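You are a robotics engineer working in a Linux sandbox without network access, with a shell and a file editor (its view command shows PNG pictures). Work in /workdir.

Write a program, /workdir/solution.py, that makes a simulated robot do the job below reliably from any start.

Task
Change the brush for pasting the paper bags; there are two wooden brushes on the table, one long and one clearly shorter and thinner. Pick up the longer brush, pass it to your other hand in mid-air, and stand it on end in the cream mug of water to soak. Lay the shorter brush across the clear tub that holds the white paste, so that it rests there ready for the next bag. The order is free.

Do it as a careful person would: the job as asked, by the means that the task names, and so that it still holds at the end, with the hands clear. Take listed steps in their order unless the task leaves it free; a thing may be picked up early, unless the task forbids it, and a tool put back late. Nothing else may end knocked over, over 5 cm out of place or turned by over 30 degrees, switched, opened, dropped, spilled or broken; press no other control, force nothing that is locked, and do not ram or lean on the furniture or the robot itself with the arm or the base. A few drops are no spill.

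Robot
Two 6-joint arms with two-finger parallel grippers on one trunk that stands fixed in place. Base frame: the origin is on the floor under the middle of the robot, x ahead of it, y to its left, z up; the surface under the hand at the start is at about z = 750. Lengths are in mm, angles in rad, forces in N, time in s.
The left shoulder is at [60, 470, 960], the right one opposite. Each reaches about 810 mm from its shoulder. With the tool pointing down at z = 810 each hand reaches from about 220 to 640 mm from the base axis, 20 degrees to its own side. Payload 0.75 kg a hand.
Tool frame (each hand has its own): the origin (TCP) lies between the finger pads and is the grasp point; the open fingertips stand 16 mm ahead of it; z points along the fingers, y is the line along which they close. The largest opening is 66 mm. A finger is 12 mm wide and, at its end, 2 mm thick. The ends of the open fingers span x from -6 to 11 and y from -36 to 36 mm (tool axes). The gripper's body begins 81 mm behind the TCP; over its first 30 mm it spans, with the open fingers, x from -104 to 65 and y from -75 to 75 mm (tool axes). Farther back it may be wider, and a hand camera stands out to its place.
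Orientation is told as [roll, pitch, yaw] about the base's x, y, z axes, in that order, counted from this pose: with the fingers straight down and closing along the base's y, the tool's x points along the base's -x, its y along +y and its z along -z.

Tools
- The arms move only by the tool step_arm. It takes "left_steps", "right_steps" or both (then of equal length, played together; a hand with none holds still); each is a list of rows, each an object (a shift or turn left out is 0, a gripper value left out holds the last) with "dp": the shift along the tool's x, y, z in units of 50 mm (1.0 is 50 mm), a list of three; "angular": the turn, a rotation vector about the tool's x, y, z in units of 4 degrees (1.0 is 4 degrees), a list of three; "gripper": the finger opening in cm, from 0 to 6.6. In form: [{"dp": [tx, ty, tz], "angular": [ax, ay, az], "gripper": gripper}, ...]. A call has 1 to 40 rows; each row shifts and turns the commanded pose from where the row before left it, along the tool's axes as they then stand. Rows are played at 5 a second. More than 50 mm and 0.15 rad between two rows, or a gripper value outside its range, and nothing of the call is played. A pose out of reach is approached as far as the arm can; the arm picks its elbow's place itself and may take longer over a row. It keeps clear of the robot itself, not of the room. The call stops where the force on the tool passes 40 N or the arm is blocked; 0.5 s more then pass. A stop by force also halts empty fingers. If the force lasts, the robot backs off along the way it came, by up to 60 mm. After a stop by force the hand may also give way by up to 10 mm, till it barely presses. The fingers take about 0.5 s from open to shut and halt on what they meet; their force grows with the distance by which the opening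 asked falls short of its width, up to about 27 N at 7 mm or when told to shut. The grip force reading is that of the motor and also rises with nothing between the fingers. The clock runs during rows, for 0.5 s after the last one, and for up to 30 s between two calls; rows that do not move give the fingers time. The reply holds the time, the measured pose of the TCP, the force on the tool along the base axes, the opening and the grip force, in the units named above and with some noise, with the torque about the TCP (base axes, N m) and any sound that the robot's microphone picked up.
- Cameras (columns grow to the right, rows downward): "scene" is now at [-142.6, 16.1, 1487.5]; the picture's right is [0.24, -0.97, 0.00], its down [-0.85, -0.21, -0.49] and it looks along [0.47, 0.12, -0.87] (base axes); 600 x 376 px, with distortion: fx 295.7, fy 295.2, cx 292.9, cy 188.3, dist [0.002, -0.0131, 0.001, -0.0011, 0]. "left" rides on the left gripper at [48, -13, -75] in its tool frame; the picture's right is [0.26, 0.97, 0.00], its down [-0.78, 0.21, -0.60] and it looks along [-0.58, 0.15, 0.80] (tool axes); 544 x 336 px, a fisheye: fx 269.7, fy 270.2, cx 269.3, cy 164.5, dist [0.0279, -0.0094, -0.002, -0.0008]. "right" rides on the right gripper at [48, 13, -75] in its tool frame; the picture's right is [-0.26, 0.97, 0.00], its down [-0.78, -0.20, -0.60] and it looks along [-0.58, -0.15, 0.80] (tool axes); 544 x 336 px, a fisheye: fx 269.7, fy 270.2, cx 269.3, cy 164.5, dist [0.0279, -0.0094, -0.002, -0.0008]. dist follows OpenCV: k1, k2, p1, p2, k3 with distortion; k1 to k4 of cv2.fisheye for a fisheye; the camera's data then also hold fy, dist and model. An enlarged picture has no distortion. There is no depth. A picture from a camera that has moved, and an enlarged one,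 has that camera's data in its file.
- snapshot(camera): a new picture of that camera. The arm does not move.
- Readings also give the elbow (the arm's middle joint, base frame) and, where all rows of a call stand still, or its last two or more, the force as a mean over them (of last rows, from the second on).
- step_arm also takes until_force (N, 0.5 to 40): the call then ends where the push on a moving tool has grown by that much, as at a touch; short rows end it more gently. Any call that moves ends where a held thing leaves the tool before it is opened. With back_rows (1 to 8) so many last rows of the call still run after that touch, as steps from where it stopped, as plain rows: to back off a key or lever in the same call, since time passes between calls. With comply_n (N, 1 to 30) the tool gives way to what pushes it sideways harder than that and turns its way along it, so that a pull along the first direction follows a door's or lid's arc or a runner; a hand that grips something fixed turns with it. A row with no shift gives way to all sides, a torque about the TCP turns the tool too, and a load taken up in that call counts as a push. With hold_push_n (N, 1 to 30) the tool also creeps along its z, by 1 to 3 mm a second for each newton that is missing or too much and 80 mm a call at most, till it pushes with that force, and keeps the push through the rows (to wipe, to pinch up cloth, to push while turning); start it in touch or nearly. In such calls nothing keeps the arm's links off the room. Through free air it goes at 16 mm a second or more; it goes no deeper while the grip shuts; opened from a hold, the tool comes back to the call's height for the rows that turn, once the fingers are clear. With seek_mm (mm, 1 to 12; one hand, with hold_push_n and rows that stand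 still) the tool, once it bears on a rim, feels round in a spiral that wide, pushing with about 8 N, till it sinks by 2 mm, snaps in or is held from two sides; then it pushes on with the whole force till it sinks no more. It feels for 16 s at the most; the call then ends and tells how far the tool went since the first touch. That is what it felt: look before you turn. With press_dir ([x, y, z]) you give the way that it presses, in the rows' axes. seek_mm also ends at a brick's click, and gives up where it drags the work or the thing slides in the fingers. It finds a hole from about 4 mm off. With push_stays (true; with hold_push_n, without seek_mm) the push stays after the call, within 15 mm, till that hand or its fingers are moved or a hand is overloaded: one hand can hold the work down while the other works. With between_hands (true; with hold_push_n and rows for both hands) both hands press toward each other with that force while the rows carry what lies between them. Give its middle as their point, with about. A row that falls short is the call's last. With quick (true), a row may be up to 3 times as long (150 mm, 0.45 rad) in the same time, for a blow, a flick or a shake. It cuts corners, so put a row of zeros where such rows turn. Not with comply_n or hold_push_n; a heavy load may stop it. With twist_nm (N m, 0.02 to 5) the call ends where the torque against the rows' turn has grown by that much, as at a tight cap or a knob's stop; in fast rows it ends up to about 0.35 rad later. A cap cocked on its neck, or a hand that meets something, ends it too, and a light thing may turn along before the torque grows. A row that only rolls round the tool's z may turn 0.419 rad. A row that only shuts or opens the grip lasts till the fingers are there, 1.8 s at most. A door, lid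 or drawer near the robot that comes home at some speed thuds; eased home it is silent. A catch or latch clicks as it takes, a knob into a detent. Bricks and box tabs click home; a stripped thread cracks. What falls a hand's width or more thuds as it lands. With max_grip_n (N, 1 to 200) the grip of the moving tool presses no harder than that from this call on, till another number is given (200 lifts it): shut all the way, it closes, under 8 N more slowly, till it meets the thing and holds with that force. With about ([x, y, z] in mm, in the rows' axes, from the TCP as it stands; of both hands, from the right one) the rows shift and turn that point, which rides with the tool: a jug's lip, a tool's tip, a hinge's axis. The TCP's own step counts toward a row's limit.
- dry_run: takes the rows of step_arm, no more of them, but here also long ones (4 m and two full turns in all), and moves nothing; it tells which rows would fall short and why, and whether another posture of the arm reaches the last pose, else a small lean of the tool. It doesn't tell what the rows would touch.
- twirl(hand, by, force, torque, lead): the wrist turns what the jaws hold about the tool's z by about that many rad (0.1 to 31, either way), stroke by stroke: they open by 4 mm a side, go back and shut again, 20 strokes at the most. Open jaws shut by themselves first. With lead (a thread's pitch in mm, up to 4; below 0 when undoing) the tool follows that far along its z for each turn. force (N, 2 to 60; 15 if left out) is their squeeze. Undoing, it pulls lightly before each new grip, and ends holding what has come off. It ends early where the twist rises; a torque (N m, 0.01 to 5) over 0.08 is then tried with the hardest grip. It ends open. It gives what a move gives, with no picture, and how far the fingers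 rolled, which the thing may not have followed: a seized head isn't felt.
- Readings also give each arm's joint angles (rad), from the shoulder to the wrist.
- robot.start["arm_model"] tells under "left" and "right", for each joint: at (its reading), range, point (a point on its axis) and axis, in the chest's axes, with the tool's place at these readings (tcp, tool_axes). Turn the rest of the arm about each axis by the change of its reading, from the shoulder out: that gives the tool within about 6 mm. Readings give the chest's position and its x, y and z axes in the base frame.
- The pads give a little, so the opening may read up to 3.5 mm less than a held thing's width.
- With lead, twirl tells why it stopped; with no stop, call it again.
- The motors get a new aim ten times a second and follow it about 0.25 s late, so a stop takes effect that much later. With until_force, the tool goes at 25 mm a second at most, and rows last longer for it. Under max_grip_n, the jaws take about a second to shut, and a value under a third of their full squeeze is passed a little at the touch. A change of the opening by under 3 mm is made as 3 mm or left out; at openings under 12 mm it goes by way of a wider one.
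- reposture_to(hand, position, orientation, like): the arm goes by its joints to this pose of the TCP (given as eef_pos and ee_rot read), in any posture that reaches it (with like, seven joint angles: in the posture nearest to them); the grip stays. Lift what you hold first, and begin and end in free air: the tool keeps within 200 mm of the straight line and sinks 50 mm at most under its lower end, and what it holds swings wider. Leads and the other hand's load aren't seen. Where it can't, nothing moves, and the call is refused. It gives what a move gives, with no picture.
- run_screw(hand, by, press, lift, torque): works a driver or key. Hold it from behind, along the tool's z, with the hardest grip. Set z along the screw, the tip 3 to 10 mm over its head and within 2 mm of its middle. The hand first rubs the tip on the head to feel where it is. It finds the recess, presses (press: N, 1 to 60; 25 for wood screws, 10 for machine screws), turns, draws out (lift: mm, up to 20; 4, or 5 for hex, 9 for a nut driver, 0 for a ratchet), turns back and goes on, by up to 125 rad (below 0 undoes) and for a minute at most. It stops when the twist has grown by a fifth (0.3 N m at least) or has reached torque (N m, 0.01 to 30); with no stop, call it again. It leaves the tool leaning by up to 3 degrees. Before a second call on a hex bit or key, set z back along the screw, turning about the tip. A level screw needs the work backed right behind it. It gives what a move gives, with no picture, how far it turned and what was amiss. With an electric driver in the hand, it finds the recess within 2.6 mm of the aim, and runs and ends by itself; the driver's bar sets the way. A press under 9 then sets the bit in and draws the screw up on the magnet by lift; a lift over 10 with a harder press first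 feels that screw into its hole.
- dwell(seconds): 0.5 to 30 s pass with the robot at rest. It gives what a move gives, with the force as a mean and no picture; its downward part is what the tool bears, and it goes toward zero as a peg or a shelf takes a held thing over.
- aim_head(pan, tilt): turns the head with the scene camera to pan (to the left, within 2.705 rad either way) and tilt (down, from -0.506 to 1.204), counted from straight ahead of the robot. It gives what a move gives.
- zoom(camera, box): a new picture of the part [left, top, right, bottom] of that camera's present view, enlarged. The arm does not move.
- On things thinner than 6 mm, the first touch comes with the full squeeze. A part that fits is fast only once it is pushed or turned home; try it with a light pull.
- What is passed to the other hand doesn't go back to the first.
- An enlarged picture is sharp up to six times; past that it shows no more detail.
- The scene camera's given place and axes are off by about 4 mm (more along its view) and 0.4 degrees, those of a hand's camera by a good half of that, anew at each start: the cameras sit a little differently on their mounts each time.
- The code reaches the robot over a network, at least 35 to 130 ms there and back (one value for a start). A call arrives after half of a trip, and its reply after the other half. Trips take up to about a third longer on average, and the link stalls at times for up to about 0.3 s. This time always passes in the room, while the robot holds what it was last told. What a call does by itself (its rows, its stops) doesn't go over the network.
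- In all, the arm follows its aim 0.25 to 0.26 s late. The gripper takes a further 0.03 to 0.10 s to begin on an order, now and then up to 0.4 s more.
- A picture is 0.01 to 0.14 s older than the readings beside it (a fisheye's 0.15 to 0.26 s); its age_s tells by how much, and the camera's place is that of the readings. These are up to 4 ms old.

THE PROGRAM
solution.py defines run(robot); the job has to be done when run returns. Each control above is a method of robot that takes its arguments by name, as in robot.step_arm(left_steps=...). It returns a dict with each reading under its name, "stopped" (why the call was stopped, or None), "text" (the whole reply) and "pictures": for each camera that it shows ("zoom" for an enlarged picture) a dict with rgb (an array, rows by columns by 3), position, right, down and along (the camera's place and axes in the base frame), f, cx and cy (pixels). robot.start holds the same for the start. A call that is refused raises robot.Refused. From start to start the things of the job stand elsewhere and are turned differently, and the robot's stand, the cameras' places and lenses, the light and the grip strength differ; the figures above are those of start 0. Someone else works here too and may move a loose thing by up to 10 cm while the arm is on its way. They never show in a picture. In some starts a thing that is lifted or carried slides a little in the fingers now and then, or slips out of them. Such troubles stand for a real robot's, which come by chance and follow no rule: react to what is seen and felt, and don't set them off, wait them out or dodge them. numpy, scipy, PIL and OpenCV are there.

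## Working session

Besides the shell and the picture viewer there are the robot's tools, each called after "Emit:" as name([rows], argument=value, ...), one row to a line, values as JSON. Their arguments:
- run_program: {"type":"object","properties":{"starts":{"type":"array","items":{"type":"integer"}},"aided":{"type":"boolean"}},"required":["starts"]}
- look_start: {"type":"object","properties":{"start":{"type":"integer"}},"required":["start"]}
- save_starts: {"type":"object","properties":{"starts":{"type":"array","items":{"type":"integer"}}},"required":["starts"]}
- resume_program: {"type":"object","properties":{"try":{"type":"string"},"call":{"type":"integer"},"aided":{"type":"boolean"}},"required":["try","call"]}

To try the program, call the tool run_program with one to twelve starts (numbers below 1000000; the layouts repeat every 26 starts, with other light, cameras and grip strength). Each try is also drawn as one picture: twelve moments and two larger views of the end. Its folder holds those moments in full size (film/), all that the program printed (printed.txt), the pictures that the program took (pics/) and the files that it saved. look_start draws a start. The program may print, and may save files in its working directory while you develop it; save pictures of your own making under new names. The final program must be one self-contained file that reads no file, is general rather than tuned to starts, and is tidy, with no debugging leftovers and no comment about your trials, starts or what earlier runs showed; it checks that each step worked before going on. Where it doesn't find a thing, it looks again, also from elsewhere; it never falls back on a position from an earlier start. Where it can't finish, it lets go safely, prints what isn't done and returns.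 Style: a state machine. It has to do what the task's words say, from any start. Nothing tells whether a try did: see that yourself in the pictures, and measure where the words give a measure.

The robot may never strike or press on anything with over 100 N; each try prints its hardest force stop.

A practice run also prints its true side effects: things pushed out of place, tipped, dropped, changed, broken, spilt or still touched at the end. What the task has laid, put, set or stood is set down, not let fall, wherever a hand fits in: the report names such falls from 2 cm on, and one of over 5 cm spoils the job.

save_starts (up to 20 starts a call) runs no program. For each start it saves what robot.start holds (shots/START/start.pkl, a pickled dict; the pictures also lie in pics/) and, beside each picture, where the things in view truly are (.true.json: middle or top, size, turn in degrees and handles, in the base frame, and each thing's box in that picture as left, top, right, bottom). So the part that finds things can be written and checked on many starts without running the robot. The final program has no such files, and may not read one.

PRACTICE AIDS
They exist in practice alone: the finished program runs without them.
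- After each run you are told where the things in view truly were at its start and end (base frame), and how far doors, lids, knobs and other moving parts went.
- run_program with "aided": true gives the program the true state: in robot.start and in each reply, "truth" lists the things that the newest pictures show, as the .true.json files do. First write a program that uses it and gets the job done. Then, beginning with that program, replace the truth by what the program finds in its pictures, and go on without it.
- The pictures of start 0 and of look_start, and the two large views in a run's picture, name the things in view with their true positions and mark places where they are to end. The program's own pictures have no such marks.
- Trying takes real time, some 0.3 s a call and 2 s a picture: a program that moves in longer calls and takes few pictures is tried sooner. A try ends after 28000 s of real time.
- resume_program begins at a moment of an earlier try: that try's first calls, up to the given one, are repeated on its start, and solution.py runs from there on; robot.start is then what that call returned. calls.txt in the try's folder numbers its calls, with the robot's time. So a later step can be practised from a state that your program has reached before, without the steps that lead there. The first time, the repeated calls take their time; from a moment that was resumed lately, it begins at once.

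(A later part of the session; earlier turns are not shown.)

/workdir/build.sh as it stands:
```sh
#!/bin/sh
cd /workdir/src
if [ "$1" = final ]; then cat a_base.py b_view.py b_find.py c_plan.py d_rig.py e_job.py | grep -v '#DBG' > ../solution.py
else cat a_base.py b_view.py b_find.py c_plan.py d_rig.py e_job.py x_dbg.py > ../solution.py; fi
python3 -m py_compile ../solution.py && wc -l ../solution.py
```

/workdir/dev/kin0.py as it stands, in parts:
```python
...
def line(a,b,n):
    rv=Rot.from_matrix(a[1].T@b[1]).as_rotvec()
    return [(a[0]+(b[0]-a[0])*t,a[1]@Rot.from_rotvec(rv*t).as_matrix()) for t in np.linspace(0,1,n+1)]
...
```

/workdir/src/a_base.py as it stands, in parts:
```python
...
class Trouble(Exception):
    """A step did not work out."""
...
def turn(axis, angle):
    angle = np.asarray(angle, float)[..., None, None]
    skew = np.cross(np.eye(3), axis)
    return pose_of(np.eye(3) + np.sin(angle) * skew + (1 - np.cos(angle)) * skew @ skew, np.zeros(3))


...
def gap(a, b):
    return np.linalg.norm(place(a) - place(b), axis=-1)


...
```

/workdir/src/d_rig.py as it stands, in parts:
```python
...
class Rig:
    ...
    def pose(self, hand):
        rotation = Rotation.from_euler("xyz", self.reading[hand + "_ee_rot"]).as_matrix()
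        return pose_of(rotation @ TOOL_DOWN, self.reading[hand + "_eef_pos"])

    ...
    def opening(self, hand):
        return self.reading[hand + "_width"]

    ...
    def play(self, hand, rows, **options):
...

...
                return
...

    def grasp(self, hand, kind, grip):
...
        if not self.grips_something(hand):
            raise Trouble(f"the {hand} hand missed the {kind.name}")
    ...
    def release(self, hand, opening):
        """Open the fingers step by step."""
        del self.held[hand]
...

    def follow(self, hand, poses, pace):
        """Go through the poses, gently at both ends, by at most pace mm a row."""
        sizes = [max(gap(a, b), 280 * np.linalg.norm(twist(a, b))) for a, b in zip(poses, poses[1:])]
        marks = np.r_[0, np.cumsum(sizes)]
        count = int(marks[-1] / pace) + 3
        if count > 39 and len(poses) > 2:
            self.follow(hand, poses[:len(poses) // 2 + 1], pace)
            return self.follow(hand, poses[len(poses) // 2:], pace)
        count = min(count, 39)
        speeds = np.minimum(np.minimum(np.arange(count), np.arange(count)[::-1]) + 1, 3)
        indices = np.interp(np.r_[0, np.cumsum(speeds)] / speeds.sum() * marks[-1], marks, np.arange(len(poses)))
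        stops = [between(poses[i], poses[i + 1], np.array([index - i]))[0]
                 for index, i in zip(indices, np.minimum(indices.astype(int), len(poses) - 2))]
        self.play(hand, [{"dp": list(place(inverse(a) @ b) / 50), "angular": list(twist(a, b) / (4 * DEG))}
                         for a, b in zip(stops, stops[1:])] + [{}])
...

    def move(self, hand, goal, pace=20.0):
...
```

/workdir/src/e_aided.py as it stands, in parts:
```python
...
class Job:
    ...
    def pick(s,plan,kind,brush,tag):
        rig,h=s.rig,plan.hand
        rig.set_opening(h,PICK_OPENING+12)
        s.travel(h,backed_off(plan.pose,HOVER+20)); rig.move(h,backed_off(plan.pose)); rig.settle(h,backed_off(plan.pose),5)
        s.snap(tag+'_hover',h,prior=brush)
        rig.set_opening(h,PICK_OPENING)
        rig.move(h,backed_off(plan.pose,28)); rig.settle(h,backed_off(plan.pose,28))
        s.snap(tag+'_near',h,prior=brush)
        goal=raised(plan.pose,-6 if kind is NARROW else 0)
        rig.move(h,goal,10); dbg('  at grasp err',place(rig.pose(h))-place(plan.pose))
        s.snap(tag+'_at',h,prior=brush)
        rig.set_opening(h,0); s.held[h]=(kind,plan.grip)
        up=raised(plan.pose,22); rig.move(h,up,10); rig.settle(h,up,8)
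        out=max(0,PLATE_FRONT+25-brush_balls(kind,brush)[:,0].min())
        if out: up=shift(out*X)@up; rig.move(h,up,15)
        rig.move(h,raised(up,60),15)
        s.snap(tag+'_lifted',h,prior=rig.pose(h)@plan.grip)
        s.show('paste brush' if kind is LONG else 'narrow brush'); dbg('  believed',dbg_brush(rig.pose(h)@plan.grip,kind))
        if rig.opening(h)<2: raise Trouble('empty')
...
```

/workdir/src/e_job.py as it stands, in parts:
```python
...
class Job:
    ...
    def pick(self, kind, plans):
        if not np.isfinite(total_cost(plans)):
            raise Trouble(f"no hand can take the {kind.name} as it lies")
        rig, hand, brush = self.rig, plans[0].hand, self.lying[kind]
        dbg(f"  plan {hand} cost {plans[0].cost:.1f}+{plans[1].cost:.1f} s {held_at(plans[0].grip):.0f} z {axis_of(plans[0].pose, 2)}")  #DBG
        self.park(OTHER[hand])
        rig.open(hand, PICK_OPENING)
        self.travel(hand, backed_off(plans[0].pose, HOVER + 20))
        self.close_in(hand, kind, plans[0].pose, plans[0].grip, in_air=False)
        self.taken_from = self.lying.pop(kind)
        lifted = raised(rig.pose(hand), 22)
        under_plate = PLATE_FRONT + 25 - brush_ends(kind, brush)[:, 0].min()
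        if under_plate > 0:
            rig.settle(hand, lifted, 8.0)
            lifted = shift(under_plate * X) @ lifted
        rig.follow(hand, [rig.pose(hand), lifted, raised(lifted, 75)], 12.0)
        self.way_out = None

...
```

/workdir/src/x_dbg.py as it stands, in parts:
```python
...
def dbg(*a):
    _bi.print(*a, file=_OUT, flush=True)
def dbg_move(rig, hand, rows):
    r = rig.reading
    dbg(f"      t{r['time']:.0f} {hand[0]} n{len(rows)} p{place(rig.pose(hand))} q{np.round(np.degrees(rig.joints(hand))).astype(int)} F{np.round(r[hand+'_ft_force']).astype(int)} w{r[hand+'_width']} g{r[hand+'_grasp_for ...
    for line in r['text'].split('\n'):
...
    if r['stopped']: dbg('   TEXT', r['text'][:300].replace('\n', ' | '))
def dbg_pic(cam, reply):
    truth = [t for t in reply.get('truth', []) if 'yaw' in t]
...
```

Emit:
resume_program(try="runs/010_start0", call=50)

```text
start 0: the program ran to its end; ended at 85 s after 2 calls; force stops 0; side effects: none; picture: runs/011_start0/film.png
truly, at the start (base frame, mm): paste brush middle [414.0, 63.0, 811.0], turned 64.0 degrees; mug middle [391.0, -166.0, 797.0], turned -89.0 degrees; narrow brush middle [264.0, -57.0, 755.0], turned -118.0 degrees; paste tub middle [429.0, 63.0, 778.0], turned -81.0 degrees; starch paste middle [424.0, 77.0, 769.0]; half-made paper bag middle [368.0, 358.0, 754.0]; bone folder middle [442.0, -289.0, 753.0], turned -18.0 degrees; card mat middle [375.0, 362.0, 750.0], its own corners [[238.0, 591.0, 750.0], [226.0, 138.0, 750.0], [509.0, 151.0, 750.0], [525.0, 568.0, 750.0]], 100% lying open; cardboard former middle [453.0, 359.0, 753.0], turned -90.0 degrees; paper sheet under the former middle [366.0, 392.0, 751.0], its own corners [[213.0, 618.0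, 750.0], [224.0, 149.0, 751.0], [519.0, 189.0, 751.0], [508.0, 610.0, 750.0]], 100% lying open
truly, at the end (base frame, mm): paste brush middle [444.0, -115.0, 900.0], turned -140.0 degrees; mug middle [391.0, -166.0, 797.0], turned -89.0 degrees; narrow brush middle [264.0, -57.0, 755.0], turned -118.0 degrees; paste tub middle [429.0, 63.0, 778.0], turned -81.0 degrees; starch paste middle [424.0, 77.0, 769.0]; bone folder middle [442.0, -289.0, 753.0], turned -18.0 degrees; spare blank middle [681.0, -134.0, 751.0], its own corners [[551.0, 78.0, 751.0], [546.0, -342.0, 751.0], [811.0, -345.0, 751.0], [816.0, 75.0, 751.0]], 100% lying open; spare blank middle [683.0, -138.0, 752.0], its own corners [[555.0, 75.0, 752.0], [546.0, -345.0, 752.0], [811.0, -350.0, 752.0], [820.0, 70.0, 752.0]], 100% lying open; spare blank middle [684.0, -128.0, 751.0], its own corners [[549.0, 81.0, 751.0], [554.0, -339.0, 751.0], [819.0, -337.0, 751.0], [814.0, 83.0, 751.0]], 100% lying open; spare blank middle [683.0, -135.0, 750.0], its own corners [[556.0, 78.0, 750.0], [546.0, -342.0, 750.0], [811.0, -349.0, 751.0], [821.0, 71.0, 750.0]], 100% lying open; spare blank middle [689.0, -128.0, 751.0], its own corners [[553.0, 80.0, 751.0], [560.0, -340.0, 751.0], [825.0, -336.0, 751.0], [818.0, 84.0, 751.0]], 100% lying open; spare blank middle [687.0, -140.0, 750.0], its own corners [[550.0, 66.0, 750.0], [560.0, -353.0, 750.0], [825.0, -347.0, 750.0], [814.0, 73.0, 750.0]], 100% lying open; paper sheet under the former middle [366.0, 392.0, 751.0], its own corners [[213.0, 618.0, 750.0], [224.0, 149.0, 751.0], [519.0, 189.0, 751.0], [508.0, 610.0, 750.0]], 100% lying open; half-made paper bag middle [368.0, 358.0, 754.0]; card mat middle [375.0, 362.0, 750.0], its own corners [[238.0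, 591.0, 750.0], [226.0, 138.0, 750.0], [509.0, 151.0, 750.0], [525.0, 568.0, 750.0]], 100% lying open; cardboard former middle [453.0, 359.0, 753.0], turned -90.0 degrees
None time: 83.8
left_eef_pos: [341.4, 477.1, 1075.8]
left_ee_rot: [-0.04, 0.016, 0.003]
left_ft_force: [5.5, 1.1, -0.1]
left_mean force: [5.09, -0.17, -0.09]
left_wrist_torque: [0.08, -0.11, 0.07]
left_width: 47.5
left_grasp_force: 0.0
left_joint angles: [-0.052, -0.244, 0.0, 1.782, 0.038, 1.621, -0.049]
left_elbow: [44.9, 469.1, 1265.1]
right_eef_pos: [474.4, -92.2, 968.1]
right_ee_rot: [-1.11, 1.095, -2.683]
right_ft_force: [1.1, 1.3, 1.2]
right_mean force: [-0.6, 0.18, 0.55]
right_wrist_torque: [-0.24, -0.03, -0.22]
right_width: 16.1
right_grasp_force: 0.0
right_joint angles: [0.407, 0.578, 0.0, 1.599, 1.604, 1.157, 1.429]
right_elbow: [255.9, -385.1, 1179.2]
right hand out of reach, approached as far as the arm can: row 1 (row 1: the arm can't take that pose from this posture; short by 0.0 mm and 0.052 rad)
right joints allow a turn about the tool's z of: [1.571, -4.363]
chest position: [
None time: 85.1
left_eef_pos: [341.3, 477.1, 1075.9]
left_ee_rot: [-0.04, 0.016, 0.003]
left_ft_force: [4.7, -0.9, 0.6]
left_mean force: [4.96, -0.08, 0.15]
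left_wrist_torque: [0.05, -0.1, 0.01]
left_width: 47.5
left_grasp_force: 0.0
left_joint angles: [-0.052, -0.244, 0.0, 1.782, 0.038, 1.621, -0.049]
left_elbow: [44.9, 469.1, 1265.1]
right_eef_pos: [474.1, -92.3, 967.7]
right_ee_rot: [-1.103, 1.096, -2.674]
right_ft_force: [-0.9, -1.2, -0.4]
right_mean force: [-0.83, -0.11, 0.15]
right_wrist_torque: [-0.17, -0.04, -0.04]
right_width: 65.7
right_grasp_force: 0.0
right_joint angles: [0.407, 0.578,
```

```bash
cd /workdir && python3 - <<'EOF'
import re
p='src/d_rig.py'; s=open(p).read()
s=s.replace('''    def set_opening(self, hand, *openings):
        self.play(hand, [{"gripper": opening / 10} for opening in openings] + [{}])

    def grasp(self, hand, kind, grip):
        self.set_opening(hand, 0)
''','''    def open(self, hand, *openings):
        """Bring the fingers to these openings in turn. A call can end early, so the last one is checked."""
        for steps in (openings, openings[-1:], openings[-1:]):
            self.play(hand, [{"gripper": opening / 10} for opening in steps] + [{}])
            if abs(self.opening(hand) - openings[-1]) < 5:
                return
        raise Trouble(f"the {hand} hand does not open")

    def grasp(self, hand, kind, grip):
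        self.play(hand, [{"gripper": 0}, {}])
''')
s=s.replace("self.set_opening(hand, 16, *np.arange(16, opening, 8), opening, opening)","self.open(hand, 16, *np.arange(16, opening, 8), opening, opening)")
s=s.replace('''                         for a, b in zip(stops, stops[1:])] + [{}])
''','''                         for a, b in zip(stops, stops[1:])] + [{}])
        if gap(self.pose(hand), poses[-1]) > 45:
            raise Trouble(f"the {hand} arm did not get where it was sent")
''')
open(p,'w').write(s)
p='src/e_job.py'; s=open(p).read()
s=s.replace('rig.set_opening(','rig.open(')
open(p,'w').write(s)
p='src/x_dbg.py'; s=open(p).read()
s=s.replace("    if r['stopped']: dbg(","    for line in r['text'].split('\\n'):\n        if 'out of reach' in line or 'heard' in line or 'sound' in line or 'thud' in line: dbg('   NOTE', line[:260])\n    if r['stopped']: dbg(")
open(p,'w').write(s)
EOF
grep -n set_opening src/*.py | grep -v e_aided; ./build.sh; grep -v "^      " runs/010_start19/dbg.txt | cut -c1-170 | sed -n 14,200p
```

```text
1418 ../solution.py
  narrow None TRUE [216.0, -20.0, 755.0] yaw-78.0 el1 foot749.0
STATE pick_long t6 cpu2
  plan left cost 1.0+0.0 s 45 z [ 0.  0. -1.]
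    pic#4 left
    measure n102 whole[1 1] misfit 8.6 bias -0.01 d [ 7.6 -4.4 -6.9] a [5.3 0.6]
  standoff 65.0 error [-10.4   7.1  -3.1] moved [-0.8  8.8  6.9]
    pic#5 left
    measure n95 whole[0 1] misfit 11.7 bias 0.04 d [-1.8 -0.4  0.6] a [0.2 0.6]
  standoff 28 error [1.2 1.1 1. ] moved [-2.   7.4  6.3]
    pic#6 left
    measure n77 whole[0 0] misfit 29.2 bias -0.02 d [-0.8 -0.   2.9] a [ 0.1 -0.3]
  standoff 0 error [ 2.3 -1.5  0.2] moved [-2.4  6.7  3.5]
STATE pass_long t25 cpu4
  plan cost 3.0 s 47
    pic#7 zoom
    measure n51 whole[1 1] misfit 98.6 bias -0.41 d [-3.2  4.5  1.6] a [-5.4 -1. ]
  held None TRUE [356.0, -46.0, 960.0] yaw36.0 el2 foot949.0
    pic#8 right
    measure n51 whole[0 1] misfit 21.0 bias -0.25 d [-12.1  18.6  14.3] a [ 3.2 11.1]
  standoff 65.0 error [  3.8 -21.   15.1] moved [-11.5  11.7 -19. ]
    pic#9 right
    measure n56 whole[0 1] misfit 13.6 bias -0.09 d [-7.8 -1.6  5.7] a [-1.1  9. ]
  standoff 65.0 error [ 2.  -0.1  6.9] moved [-15.8  17.  -17.3]
    pic#10 right
    measure n58 whole[0 1] misfit 18.3 bias -0.11 d [-1.6 -3.7 -4.6] a [-0.  10.2]
  standoff 28 error [-0.7  6.1 -3.9] moved [-13.   13.9 -13.6]
    pic#11 right
    measure n55 whole[0 1] misfit 12.6 bias -0.14 d [-2.4 -1.  -1.1] a [ 0.2 10.5]
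  standoff 28 error [-0.6  3.4 -0.5] moved [-12.5  13.4 -12.6]
    pic#12 right
    measure n54 whole[0 1] misfit 26.5 bias -0.13 d [-0.8 -1.8 -0.4] a [0.1 9.7]
  standoff 0 error [-0.8  0.4  1.9] moved [-12.3  13.2 -10.8]
STATE stand_long t56 cpu5
  plan cost 1.7 s 116
    pic#13 zoom
    mug share 0.90 ring 1.00
    measure n93 whole[0 1] misfit 16.5 bias 0.01 d [-35.1  -9.3   2.4] a [-3.6  3.4]
  held mid[ 341.2 -140.7 1118. ] yaw49.4 el-57.4 TRUE [348.0, -146.0, 1110.0] yaw64.0 el55 foot965.0
  tip over mug [  0.4  10.3 129.4] lean 33
    pic#14 zoom
    mug share 0.91 ring 0.95
    measure n94 whole[0 1] misfit 27.2 bias 0.07 d [-33.5 -12.9   3. ] a [-3.2  2.9]
  held mid[ 347.9 -144.9 1010.4] yaw49.1 el-60.8 TRUE [354.0, -151.0, 1002.0] yaw64.0 el58 foot853.0
  tip over mug [ 0.7 -1.  16.5] lean 29
    pic#15 zoom
    mug share 0.89 ring 0.92
    measure n100 whole[0 1] misfit 49.9 bias 0.06 d [-37.4 -15.1   2.7] a [-2.5  4.8]
  held mid[ 364.7 -126.1  914.7] yaw53.4 el-60.2 TRUE [373.0, -131.0, 901.0] yaw66.0 el57 foot754.0
  tip in mug [ 13.7  22.  -78.2]
STATE survey t76 cpu5
    pic#16 zoom
    pic#17 zoom
    pic#18 zoom
    pic#19 zoom
    mug share 0.88 ring 0.93
    tub score 0.93 paste 0.90 10509
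    standing score 1.00 towards 180 veer 0 lean 34
  mug [403.7 -74.1 845. ] 1 TRUE [381.0, -72.0, 797.0] yaw-180.0 foot750.0
  tub [380.7 160.9 806. ] 99 TRUE [379.0, 164.0, 778.0] yaw-81.0 foot750.0
  long mid[339.7 -74.1 898.4] yaw-0.0 el-56.0 TRUE [373.0, -130.0, 898.0] yaw65.0 el55 foot754.0
  narrow None TRUE [216.0, -20.0, 755.0] yaw-78.0 el1 foot749.0
STATE search t80 cpu7
    pic#20 left
    handle 0 narrow brush n54 whole[0 1] tufts[0. 0.] misfit 41.8 bias -0.35 mid[205.9  53.4 755. ] yaw96.0 el0.0
    handle 0 narrow brush n54 whole[1 0] tufts[0. 0.] misfit 16.6 bias -0.33 mid[212.4  -9.2 755. ] yaw-84.0 el0.0
  mug [403.7 -74.1 845. ] 1 TRUE [381.0, -72.0, 797.0] yaw-180.0 foot750.0
  tub [380.7 160.9 806. ] 99 TRUE [379.0, 164.0, 778.0] yaw-81.0 foot750.0
  long mid[339.7 -74.1 898.4] yaw-0.0 el-56.0 TRUE [373.0, -130.0, 898.0] yaw65.0 el55 foot754.0
  narrow mid[212.4  -9.2 755. ] yaw-84.0 el0.0 TRUE [216.0, -20.0, 755.0] yaw-78.0 el1 foot749.0
STATE pick_narrow t88 cpu7
  plan left cost 1.9+0.1 s 135 z [-0.2 -0.  -1. ]
    pic#21 left
    measure n35 whole[0 1] misfit 5.8 bias 0.09 d [ 3.4 -2.9 -5.2] a [-0.2 -3.9]
  standoff 65.0 error [-1.7  2.3 -2.5] moved [ 4.2 -2.9  4.5]
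    pic#22 left
    measure n34 whole[0 1] misfit 5.2 bias 0.10 d [-1.7  0.4 -1.6] a [-0.1 -3.3]
  standoff 28 error [ 0.6 -2.7 -1.4] moved [ 4.  -1.3  6.1]
    pic#23 left
    measure n35 whole[0 1] misfit 4.9 bias 0.02 d [ 0.9 -0.1 -1.2] a [-0.2 -1.5]
  standoff 0 error [-0.5 -2.6  0.7] moved [ 4.5 -2.1  7.2]
STATE lay_narrow t112 cpu8
  plan cost 0.1 s 134
    pic#24 zoom
    tub score 0.84 paste 0.71 3680
    measure n59 whole[1 0] misfit 32.8 bias 0.07 d [6.3 3.6 0. ] a [-5.7  1.4]
  held mid[380.6 154.  876.7] yaw15.0 el-1.3 TRUE [384.0, 157.0, 874.0] yaw14.0 el3 foot863.0
  lay change [-6.8  3.3 -0.2] [ 0.2 -1.4  5.7]
  lay error [ 1.2 -1.4 -0.6]
    pic#25 zoom
    tub score 0.76 paste 0.46 3382
    measure n44 whole[1 0] misfit 33.2 bias -0.04 d [8.2 3.8 0.6] a [-5.6  4.3]
  held mid[373.1 157.7 810.1] yaw8.8 el-2.5 TRUE [375.0, 160.0, 808.0] yaw8.0 el1 foot801.0
STATE survey t133 cpu11
    pic#26 zoom
    pic#27 zoom
    pic#28 zoom
    pic#29 zoom
    mug share 0.88 ring 0.93
    tub score 0.88 paste 0.73 10578
    standing score 1.00 towards 180 veer 0 lean 34
    handle 1 narrow brush n64 whole[1 1] tufts[0. 1.] misfit 9.4 bias -0.19 mid[375.8 159.7 811. ] yaw9.0 el0.0
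  mug [403.7 -74.1 845. ] 1 TRUE [381.0, -72.0, 797.0] yaw-180.0 foot750.0
  tub [380.7 160.9 806. ] 99 TRUE [379.0, 164.0, 778.0] yaw-81.0 foot750.0
  long mid[339.7 -74.1 898.4] yaw-0.0 el-56.0 TRUE [373.0, -130.0, 898.0] yaw65.0 el55 foot754.0
  narrow mid[375.8 159.7 811. ] yaw9.0 el0.0 TRUE [374.0, 162.0, 810.0] yaw8.0 el0 foot805.0
```

Emit:
run_program(starts=[1,2,3,4,5,6,9,12], aided=true)

```text
start 1: the program ran to its end; ended at 715 s after 513 calls; force stops 0; side effects: bone folder tipped; mug tipped; brush on the floor; bone folder on the floor; spilled 100 ml or g; spilled 19 ml, which were soaked up; picture: runs/012_start1/film.png
truly, at the start (base frame, mm): paste brush middle [364.0, 63.0, 811.0], turned 64.0 degrees; mug middle [392.0, -180.0, 797.0], turned -157.0 degrees; narrow brush middle [255.0, -31.0, 755.0], turned 99.0 degrees; paste tub middle [379.0, 64.0, 778.0], turned -81.0 degrees; starch paste middle [374.0, 77.0, 769.0]; bone folder middle [392.0, -289.0, 753.0], turned -18.0 degrees; half-made paper bag middle [318.0, 358.0, 754.0]; card mat middle [325.0, 362.0, 750.0], its own corners [[188.0, 591.0, 750.0], [176.0, 138.0, 750.0], [459.0, 151.0, 750.0], [475.0, 568.0, 750.0]], 100% lying open; cardboard former middle [403.0, 359.0, 753.0], turned -90.0 degrees; paper sheet under the former middle [316.0, 392.0, 751.0], its own corners [[163.0, 618.0, 750.0], [174.0, 149.0, 751.0], [469.0, 189.0, 751.0], [458.0, 610.0, 750.0]], 100% lying open; spare blank middle [631.0, -134.0, 751.0], its own corners [[501.0, 78.0, 751.0], [496.0, -342.0, 751.0], [761.0, -345.0, 751.0], [766.0, 75.0, 751.0]], 100% lying open; spare blank middle [633.0, -137.0, 752.0], its own corners [[505.0, 75.0, 752.0], [496.0, -345.0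, 752.0], [761.0, -350.0, 752.0], [770.0, 70.0, 752.0]], 100% lying open; spare blank middle [633.0, -135.0, 750.0], its own corners [[506.0, 78.0, 750.0], [496.0, -342.0, 750.0], [761.0, -348.0, 751.0], [771.0, 71.0, 750.0]], 100% lying open; spare blank middle [634.0, -128.0, 751.0], its own corners [[499.0, 81.0, 751.0], [504.0, -339.0, 751.0], [769.0, -336.0, 751.0], [764.0, 84.0, 751.0]], 100% lying open; spare blank middle [639.0, -128.0, 751.0], its own corners [[503.0, 80.0, 751.0], [510.0, -340.0, 751.0], [775.0, -335.0, 751.0], [768.0, 85.0, 751.0]], 100% lying open; spare blank middle [637.0, -140.0, 750.0], its own corners [[500.0, 67.0, 750.0], [511.0, -353.0, 750.0], [775.0, -346.0, 750.0], [764.0, 74.0, 750.0]], 100% lying open
truly, at the end (base frame, mm): paste brush middle [381.0, -450.0, 6.0], turned -4.0 degrees; mug middle [385.0, -256.0, 781.0], turned 174.0 degrees; narrow brush middle [255.0, -31.0, 755.0], turned 99.0 degrees; paste tub middle [379.0, 64.0, 778.0], turned -81.0 degrees; paper sheet under the former middle [316.0, 392.0, 751.0], its own corners [[163.0, 618.0, 750.0], [174.0, 149.0, 751.0], [469.0, 189.0, 751.0], [458.0, 610.0, 750.0]], 100% lying open; half-made paper bag middle [318.0, 358.0, 754.0]; card mat middle [325.0, 362.0, 750.0], its own corners [[188.0, 591.0, 750.0], [176.0, 138.0, 750.0], [459.0, 151.0, 750.0], [475.0, 568.0, 750.0]], 100% lying open; cardboard former middle [403.0, 359.0, 753.0], turned -90.0 degrees; paper bag middle [425.0, 711.0, 752.0]; paper bag middle [450.0, 750.0, 782.0]; paper bag middle [442.0, 755.0, 778.0]; paper bag middle [428.0, 758.0, 775.0]; paper bag middle [429.0, 753.0, 771.0]; paper bag middle [428.0, 750.0, 768.0]; paper bag middle [423.0, 749.0, 764.0]; paper bag middle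 [424.0, 746.0, 761.0]
stand_long: the mug and the brush over it are not both to be seen
survey: the mug and the tub are not both to be seen
survey: the mug and the tub are not both to be seen
survey: the mug and the tub are not both to be seen
survey: the mug and the tub are not both to be seen
survey: the mug and the tub are not both to be seen
survey: the mug and the tub are not both to be seen
survey: the mug and the tub are not both to be seen
survey: the mug and the tub are not both to be seen
survey: the mug and the tub are not both to be seen
survey: the mug and the tub are not both to be seen
survey: the mug and the tub are not both to be seen
survey: the mug and the tub are not both to be seen
survey: the mug and the tub are not both to be seen
survey: the mug and the tub are not both to be seen
survey: the mug and the tub are not both to be seen
survey: the mug and the tub are not both to be seen
survey: the mug and the tub are not both to be seen
survey: the mug and the tub are not both to be seen
survey: the mug and the tub are not both to be seen
survey: the mug and the tub are not both to be seen
survey: the mug and the tub are not both to be seen
survey: the mug and the tub are not both to be seen
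survey: the mug and the tub are not both to be seen
Not done: the long brush is not seen standing in the mug; the narrow brush is not seen lying across the tub

start 2: the program ran to its end; ended at 177 s after 98 calls; force stops 0; side effects: none; picture: runs/012_start2/film.png
truly, at the start (base frame, mm): paste brush middle [414.0, 163.0, 811.0], turned 64.0 degrees; mug middle [424.0, -69.0, 797.0], turned 30.0 degrees; narrow brush middle [243.0, 45.0, 755.0], turned -113.0 degrees; paste tub middle [429.0, 163.0, 778.0], turned -81.0 degrees; starch paste middle [424.0, 177.0, 769.0]; bone folder middle [442.0, -189.0, 753.0], turned -18.0 degrees; half-made paper bag middle [368.0, 458.0, 754.0]; card mat middle [375.0, 462.0, 750.0], its own corners [[238.0, 691.0, 750.0], [226.0, 238.0, 750.0], [509.0, 251.0, 750.0], [525.0, 668.0, 750.0]], 100% lying open; cardboard former middle [453.0, 459.0, 753.0], turned -90.0 degrees; paper sheet under the former middle [366.0, 492.0, 751.0], its own corners [[213.0, 718.0, 750.0], [224.0, 249.0, 751.0], [519.0, 289.0, 751.0], [508.0, 710.0, 750.0]], 100% lying open; spare blank middle [681.0, -34.0, 751.0], its own corners [[551.0, 178.0, 751.0], [546.0, -242.0, 751.0], [811.0, -245.0, 751.0], [816.0, 175.0, 751.0]], 100% lying open; spare blank middle [683.0, -38.0, 752.0], its own corners [[555.0, 175.0, 752.0], [546.0, -245.0, 752.0], [811.0, -250.0, 752.0], [820.0, 170.0, 752.0]], 100% lying open; spare blank middle [683.0, -35.0, 750.0], its own corners [[556.0, 178.0, 750.0], [546.0, -242.0, 750.0], [811.0, -249.0, 751.0], [821.0, 171.0, 750.0]], 100% lying open; spare blank middle [684.0, -28.0, 751.0], its own corners [[549.0, 181.0, 751.0], [554.0, -239.0, 751.0], [819.0, -237.0, 751.0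], [814.0, 183.0, 751.0]], 100% lying open; spare blank middle [687.0, -40.0, 750.0], its own corners [[550.0, 166.0, 750.0], [560.0, -253.0, 750.0], [825.0, -247.0, 750.0], [814.0, 173.0, 750.0]], 100% lying open; spare blank middle [689.0, -28.0, 751.0], its own corners [[553.0, 180.0, 751.0], [560.0, -240.0, 751.0], [825.0, -236.0, 751.0], [818.0, 184.0, 751.0]], 100% lying open
truly, at the end (base frame, mm): paste brush middle [396.0, -140.0, 899.0], turned 84.0 degrees; mug middle [424.0, -69.0, 797.0], turned 30.0 degrees; narrow brush middle [420.0, 162.0, 810.0], turned 8.0 degrees; paste tub middle [429.0, 164.0, 778.0], turned -81.0 degrees; half-made paper bag middle [368.0, 458.0, 754.0]; paper sheet under the former middle [366.0, 492.0, 751.0], its own corners [[213.0, 718.0, 750.0], [224.0, 249.0, 751.0], [519.0, 289.0, 751.0], [508.0, 710.0, 750.0]], 100% lying open; card mat middle [375.0, 462.0, 750.0], its own corners [[238.0, 691.0, 750.0], [226.0, 238.0, 750.0], [509.0, 251.0, 750.0], [525.0, 668.0, 750.0]], 100% lying open; cardboard former middle [453.0, 459.0, 753.0], turned -90.0 degrees; starch paste middle [427.0, 173.0, 770.0]; bone folder middle [442.0, -189.0, 753.0], turned -18.0 degrees
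stand_long: the bristles have not gone into the mug
Done.

start 3: the program ran to its end; ended at 133 s after 80 calls; force stops 0; side effects: none; picture: runs/012_start3/film.png
truly, at the start (base frame, mm): paste brush middle [264.0, 338.0, 811.0], turned 109.0 degrees; mug middle [412.0, 158.0, 797.0], turned -135.0 degrees; narrow brush middle [239.0, 183.0, 755.0], turned 138.0 degrees; paste tub middle [282.0, 349.0, 778.0], turned -35.0 degrees; starch paste middle [273.0, 355.0, 769.0]; cardboard former middle [67.0, 574.0, 753.0], turned -45.0 degrees; card mat middle [9.0, 521.0, 750.0], its own corners [[-249.0, 586.0, 750.0], [63.0, 258.0, 750.0], [253.0, 467.0, 750.0], [-30.0, 773.0, 750.0]], 100% lying open; paper sheet under the former middle [-18.0, 536.0, 751.0], its own corners [[-286.0, 587.0, 750.0], [53.0, 264.0, 751.0], [233.0, 501.0, 751.0], [-72.0, 791.0, 750.0]], 100% lying open; small paper sheet middle [395.0, 639.0, 751.0], its own corners [[292.0, 634.0, 751.0], [379.0, 537.0, 751.0], [498.0, 644.0, 751.0], [411.0, 741.0, 751.0]], 100% lying open; small paper sheet middle [395.0, 642.0, 751.0], its own corners [[293.0, 630.0, 751.0], [386.0, 539.0, 751.0], [498.0, 653.0, 751.0], [405.0, 744.0, 751.0]], 100% lying open; small paper sheet middle [395.0, 644.0, 751.0], its own corners [[293.0, 632.0, 751.0], [386.0, 542.0, 751.0], [497.0, 657.0, 751.0], [404.0, 747.0, 751.0]], 100% lying open; small paper sheet middle [402.0, 641.0, 750.0], its own corners [[299.0, 634.0, 750.0], [388.0, 539.0, 750.0], [505.0, 648.0, 750.0], [416.0, 744.0, 750.0]], 100% lying open; spare blank middle [574.0, 393.0, 751.0], its own corners [[331.0, 446.0, 751.0], [631.0, 152.0, 751.0], [817.0, 341.0, 751.0], [517.0, 635.0, 751.0]], 100% lying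 open; spare blank middle [578.0, 397.0, 751.0], its own corners [[334.0, 447.0, 751.0], [637.0, 156.0, 751.0], [821.0, 346.0, 751.0], [519.0, 638.0, 751.0]], 100% lying open; spare blank middle [576.0, 387.0, 751.0], its own corners [[335.0, 445.0, 751.0], [628.0, 145.0, 751.0], [818.0, 330.0, 751.0], [524.0, 630.0, 751.0]], 100% lying open; spare blank middle [580.0, 386.0, 752.0], its own corners [[339.0, 446.0, 752.0], [630.0, 142.0, 752.0], [821.0, 326.0, 752.0], [530.0, 629.0, 752.0]], 100% lying open
truly, at the end (base frame, mm): paste brush middle [451.0, 114.0, 899.0], turned 116.0 degrees; mug middle [415.0, 160.0, 797.0], turned -133.0 degrees; narrow brush middle [294.0, 371.0, 810.0], turned -120.0 degrees; paste tub middle [282.0, 348.0, 778.0], turned -35.0 degrees; starch paste middle [273.0, 355.0, 769.0]; small paper sheet middle [395.0, 639.0, 751.0], its own corners [[292.0, 634.0, 751.0], [379.0, 537.0, 751.0], [498.0, 644.0, 751.0], [411.0, 741.0, 751.0]], 100% lying open; small paper sheet middle [395.0, 642.0, 751.0], its own corners [[293.0, 630.0, 751.0], [386.0, 539.0, 751.0], [498.0, 653.0, 751.0], [405.0, 744.0, 751.0]], 100% lying open; small paper sheet middle [402.0, 641.0, 750.0], its own corners [[299.0, 634.0, 750.0], [388.0, 539.0, 750.0], [505.0, 648.0, 750.0], [416.0, 744.0, 750.0]], 100% lying open; small paper sheet middle [395.0, 644.0, 751.0], its own corners [[293.0, 632.0, 751.0], [386.0, 542.0, 751.0], [497.0, 657.0, 751.0], [404.0, 747.0, 751.0]], 100% lying open; small paper sheet middle [398.0, 647.0, 750.0], its own corners [[296.0, 631.0, 750.0], [393.0, 544.0, 750.0], [500.0, 663.0, 750.0], [403.0, 750.0, 750.0]], 100% lying open; spare blank middle [574.0, 393.0, 751.0], its own corners [[331.0, 446.0, 751.0], [631.0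, 152.0, 751.0], [817.0, 341.0, 751.0], [517.0, 635.0, 751.0]], 100% lying open; spare blank middle [578.0, 397.0, 751.0], its own corners [[334.0, 447.0, 751.0], [637.0, 156.0, 751.0], [821.0, 346.0, 751.0], [519.0, 638.0, 751.0]], 100% lying open; spare blank middle [576.0, 387.0, 751.0], its own corners [[335.0, 445.0, 751.0], [628.0, 145.0, 751.0], [818.0, 330.0, 751.0], [524.0, 630.0, 751.0]], 100% lying open; spare blank middle [580.0, 386.0, 752.0], its own corners [[339.0, 446.0, 752.0], [630.0, 142.0, 752.0], [821.0, 326.0, 752.0], [530.0, 629.0, 752.0]], 100% lying open; spare blank middle [585.0, 387.0, 750.0], its own corners [[341.0, 436.0, 750.0], [646.0, 147.0, 750.0], [829.0, 339.0, 750.0], [524.0, 628.0, 750.0]], 100% lying open; cardboard former middle [67.0, 574.0, 753.0], turned -45.0 degrees
Done.

start 4: the program ran to its end; ended at 158 s after 92 calls; force stops 0; side effects: none; picture: runs/012_start4/film.png
truly, at the start (base frame, mm): paste brush middle [364.0, 113.0, 811.0], turned 64.0 degrees; mug middle [372.0, -128.0, 797.0], turned 165.0 degrees; narrow brush middle [250.0, -111.0, 755.0], turned 91.0 degrees; paste tub middle [379.0, 114.0, 778.0], turned -81.0 degrees; starch paste middle [374.0, 127.0, 769.0]; bone folder middle [392.0, -239.0, 753.0], turned -18.0 degrees; half-made paper bag middle [318.0, 408.0, 754.0]; card mat middle [325.0, 412.0, 750.0], its own corners [[188.0, 641.0, 750.0], [176.0, 188.0, 750.0], [459.0, 201.0, 750.0], [475.0, 618.0, 750.0]], 100% lying open; cardboard former middle [403.0, 409.0, 753.0], turned -90.0 degrees; paper sheet under the former middle [316.0, 442.0, 751.0], its own corners [[163.0, 668.0, 750.0], [174.0, 199.0, 751.0], [469.0, 239.0, 751.0], [458.0, 660.0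, 750.0]], 100% lying open; spare blank middle [631.0, -84.0, 751.0], its own corners [[501.0, 128.0, 751.0], [496.0, -292.0, 751.0], [761.0, -295.0, 751.0], [766.0, 125.0, 751.0]], 100% lying open; spare blank middle [633.0, -87.0, 752.0], its own corners [[505.0, 125.0, 752.0], [496.0, -295.0, 752.0], [761.0, -300.0, 752.0], [770.0, 120.0, 752.0]], 100% lying open; spare blank middle [633.0, -85.0, 750.0], its own corners [[506.0, 128.0, 750.0], [496.0, -292.0, 750.0], [761.0, -298.0, 751.0], [771.0, 121.0, 750.0]], 100% lying open; spare blank middle [634.0, -78.0, 751.0], its own corners [[499.0, 131.0, 751.0], [504.0, -289.0, 751.0], [769.0, -286.0, 751.0], [764.0, 134.0, 751.0]], 100% lying open; spare blank middle [637.0, -90.0, 750.0], its own corners [[500.0, 117.0, 750.0], [511.0, -303.0, 750.0], [775.0, -296.0, 750.0], [764.0, 124.0, 750.0]], 100% lying open; spare blank middle [639.0, -78.0, 751.0], its own corners [[503.0, 130.0, 751.0], [510.0, -290.0, 751.0], [775.0, -285.0, 751.0], [768.0, 135.0, 751.0]], 100% lying open
truly, at the end (base frame, mm): paste brush middle [423.0, -78.0, 898.0], turned -124.0 degrees; mug middle [372.0, -129.0, 797.0], turned 165.0 degrees; narrow brush middle [371.0, 115.0, 810.0], turned 10.0 degrees; paste tub middle [379.0, 113.0, 778.0], turned -81.0 degrees; paper sheet under the former middle [316.0, 442.0, 751.0], its own corners [[163.0, 668.0, 750.0], [174.0, 199.0, 751.0], [469.0, 239.0, 751.0], [458.0, 660.0, 750.0]], 100% lying open; half-made paper bag middle [318.0, 408.0, 754.0]; card mat middle [325.0, 412.0, 750.0], its own corners [[188.0, 641.0, 750.0], [176.0, 188.0, 750.0], [459.0, 201.0, 750.0], [475.0, 618.0, 750.0]], 100% lying open; cardboard former middle [403.0, 409.0, 753.0], turned -90.0 degrees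; bone folder middle [392.0, -239.0, 753.0], turned -18.0 degrees; paper bag middle [425.0, 761.0, 752.0]; paper bag middle [522.0, 722.0, 753.0]; paper bag middle [450.0, 800.0, 782.0]; paper bag middle [442.0, 805.0, 778.0]; paper bag middle [429.0, 803.0, 771.0]; paper bag middle [428.0, 800.0, 768.0]; paper bag middle [428.0, 808.0, 775.0]
pick_narrow: the narrow brush is no longer where it was
Done.

start 5: the program ran to its end; ended at 134 s after 79 calls; force stops 0; side effects: none; picture: runs/012_start5/film.png
truly, at the start (base frame, mm): paste brush middle [464.0, 113.0, 811.0], turned 64.0 degrees; mug middle [461.0, -114.0, 797.0], turned -159.0 degrees; narrow brush middle [288.0, -77.0, 755.0], turned -112.0 degrees; paste tub middle [479.0, 114.0, 778.0], turned -81.0 degrees; starch paste middle [474.0, 127.0, 769.0]; bone folder middle [492.0, -239.0, 753.0], turned -18.0 degrees; half-made paper bag middle [418.0, 408.0, 754.0]; card mat middle [425.0, 412.0, 750.0], its own corners [[288.0, 641.0, 750.0], [276.0, 188.0, 750.0], [559.0, 201.0, 750.0], [575.0, 618.0, 750.0]], 100% lying open; paper sheet under the former middle [416.0, 442.0, 751.0], its own corners [[263.0, 668.0, 750.0], [274.0, 199.0, 751.0], [569.0, 239.0, 751.0], [558.0, 660.0, 750.0]], 100% lying open; cardboard former middle [503.0, 409.0, 753.0], turned -90.0 degrees
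truly, at the end (base frame, mm): paste brush middle [434.0, -155.0, 899.0], turned 51.0 degrees; mug middle [461.0, -114.0, 797.0], turned -159.0 degrees; narrow brush middle [476.0, 114.0, 810.0], turned 9.0 degrees; paste tub middle [479.0, 113.0, 778.0], turned -81.0 degrees; paper sheet under the former middle [416.0, 442.0, 751.0], its own corners [[263.0, 668.0, 750.0], [274.0, 199.0, 751.0], [569.0, 239.0, 751.0], [558.0, 660.0, 750.0]], 100% lying open; half-made paper bag middle [418.0, 408.0, 754.0]; card mat middle [425.0, 412.0, 750.0], its own corners [[288.0, 641.0, 750.0], [276.0, 188.0, 750.0], [559.0, 201.0, 750.0], [575.0, 618.0, 750.0]], 100% lying open; cardboard former middle [503.0, 409.0, 753.0], turned -90.0 degrees; bone folder middle [492.0, -239.0, 753.0], turned -18.0 degrees
Done.

start 6: the program ran to its end; ended at 171 s after 101 calls; force stops 0; side effects: none; picture: runs/012_start6/film.png
truly, at the start (base frame, mm): paste brush middle [414.0, 163.0, 811.0], turned 64.0 degrees; mug middle [440.0, -48.0, 797.0], turned -90.0 degrees; narrow brush middle [238.0, 90.0, 755.0], turned -76.0 degrees; paste tub middle [429.0, 163.0, 778.0], turned -81.0 degrees; starch paste middle [424.0, 177.0, 769.0]; bone folder middle [442.0, -189.0, 753.0], turned -18.0 degrees; half-made paper bag middle [368.0, 458.0, 754.0]; card mat middle [375.0, 462.0, 750.0], its own corners [[238.0, 691.0, 750.0], [226.0, 238.0, 750.0], [509.0, 251.0, 750.0], [525.0, 668.0, 750.0]], 100% lying open; paper sheet under the former middle [366.0, 492.0, 751.0], its own corners [[213.0, 718.0, 750.0], [224.0, 249.0, 751.0], [519.0, 289.0, 751.0], [508.0, 710.0, 750.0]], 100% lying open; cardboard former middle [453.0, 459.0, 753.0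], turned -90.0 degrees
truly, at the end (base frame, mm): paste brush middle [415.0, -90.0, 898.0], turned 69.0 degrees; mug middle [440.0, -48.0, 797.0], turned -90.0 degrees; narrow brush middle [418.0, 165.0, 810.0], turned 9.0 degrees; paste tub middle [429.0, 164.0, 778.0], turned -81.0 degrees; half-made paper bag middle [368.0, 458.0, 754.0]; paper sheet under the former middle [366.0, 492.0, 751.0], its own corners [[213.0, 718.0, 750.0], [224.0, 249.0, 751.0], [519.0, 289.0, 751.0], [508.0, 710.0, 750.0]], 100% lying open; card mat middle [375.0, 462.0, 750.0], its own corners [[238.0, 691.0, 750.0], [226.0, 238.0, 750.0], [509.0, 251.0, 750.0], [525.0, 668.0, 750.0]], 100% lying open; cardboard former middle [453.0, 459.0, 753.0], turned -90.0 degrees; starch paste middle [428.0, 172.0, 770.0]; bone folder middle [442.0, -189.0, 753.0], turned -18.0 degrees
stand_long: the bristles have not gone into the mug
Done.

start 9: the program ran to its end; ended at 189 s after 105 calls; force stops 0; side effects: none; picture: runs/012_start9/film.png
truly, at the start (base frame, mm): paste brush middle [408.0, -178.0, 811.0], turned 19.0 degrees; mug middle [258.0, -360.0, 797.0], turned -135.0 degrees; narrow brush middle [257.0, -181.0, 755.0], turned 50.0 degrees; paste tub middle [419.0, -188.0, 778.0], turned -126.0 degrees; bone folder middle [179.0, -446.0, 753.0], turned -63.0 degrees
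truly, at the end (base frame, mm): paste brush middle [335.0, -343.0, 898.0], turned -173.0 degrees; mug middle [258.0, -360.0, 797.0], turned -135.0 degrees; narrow brush middle [421.0, -185.0, 816.0], turned 151.0 degrees; paste tub middle [419.0, -187.0, 778.0], turned -126.0 degrees; spare blank middle [456.0, -509.0, 752.0], its own corners [[516.0, -268.0, 752.0], [213.0, -559.0, 752.0], [397.0, -750.0, 752.0], [700.0, -460.0, 752.0]], 100% lying open; spare blank middle [458.0, -506.0, 751.0], its own corners [[516.0, -264.0, 751.0], [215.0, -557.0, 751.0], [400.0, -747.0, 751.0], [701.0, -454.0, 751.0]], 100% lying open; spare blank middle [458.0, -508.0, 750.0], its own corners [[519.0, -267.0, 750.0], [215.0, -557.0, 750.0], [398.0, -749.0, 751.0], [702.0, -459.0, 750.0]], 100% lying open; spare blank middle [458.0, -514.0, 750.0], its own corners [[506.0, -271.0, 750.0], [217.0, -575.0, 750.0], [409.0, -758.0, 750.0], [699.0, -453.0, 750.0]], 100% lying open; spare blank middle [464.0, -503.0, 751.0], its own corners [[516.0, -261.0, 751.0], [222.0, -561.0, 751.0], [412.0, -746.0, 751.0], [706.0, -446.0, 751.0]], 100% lying open; spare blank middle [468.0, -507.0, 751.0], its own corners [[518.0, -264.0, 751.0], [226.0, -566.0, 751.0], [417.0, -750.0, 751.0], [709.0, -448.0, 751.0]], 100% lying open; bone folder middle [179.0, -446.0, 753.0], turned -63.0 degrees; starch paste middle [422.0, -201.0, 779.0]
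lay_narrow: the tub is no longer where it was
Done.

start 12: the program ran to its end; ended at 131 s after 77 calls; force stops 0; side effects: none; picture: runs/012_start12/film.png
truly, at the start (base frame, mm): paste brush middle [414.0, 63.0, 811.0], turned 64.0 degrees; mug middle [448.0, -184.0, 797.0], turned 87.0 degrees; narrow brush middle [221.0, -20.0, 755.0], turned -92.0 degrees; paste tub middle [429.0, 64.0, 778.0], turned -81.0 degrees; starch paste middle [424.0, 77.0, 769.0]; half-made paper bag middle [368.0, 358.0, 754.0]; card mat middle [375.0, 362.0, 750.0], its own corners [[238.0, 591.0, 750.0], [226.0, 138.0, 750.0], [509.0, 151.0, 750.0], [525.0, 568.0, 750.0]], 100% lying open; bone folder middle [442.0, -289.0, 753.0], turned -18.0 degrees; cardboard former middle [453.0, 359.0, 753.0], turned -90.0 degrees; paper sheet under the former middle [366.0, 392.0, 751.0], its own corners [[213.0, 618.0, 750.0], [224.0, 149.0, 751.0], [519.0, 189.0, 751.0], [508.0, 610.0, 750.0]], 100% lying open
truly, at the end (base frame, mm): paste brush middle [472.0, -143.0, 898.0], turned -112.0 degrees; mug middle [448.0, -184.0, 797.0], turned 87.0 degrees; narrow brush middle [434.0, 61.0, 810.0], turned -171.0 degrees; paste tub middle [429.0, 63.0, 778.0], turned -81.0 degrees; paper sheet under the former middle [366.0, 392.0, 751.0], its own corners [[213.0, 618.0, 750.0], [224.0, 149.0, 751.0], [519.0, 189.0, 751.0], [508.0, 610.0, 750.0]], 100% lying open; half-made paper bag middle [368.0, 358.0, 754.0]; card mat middle [375.0, 362.0, 750.0], its own corners [[238.0, 591.0, 750.0], [226.0, 138.0, 750.0], [509.0, 151.0, 750.0], [525.0, 568.0, 750.0]], 100% lying open; cardboard former middle [453.0, 359.0, 753.0], turned -90.0 degrees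; bone folder middle [442.0, -289.0, 753.0], turned -18.0 degrees; paper bag middle [475.0, 711.0, 752.0]; paper bag middle [500.0, 750.0, 782.0]; paper bag middle [478.0, 758.0, 775.0]; paper bag middle [479.0, 753.0, 771.0]; paper bag middle [492.0, 755.0, 778.0]; paper bag middle [478.0, 750.0, 768.0]; paper bag middle [473.0, 749.0, 764.0]
Done.
```

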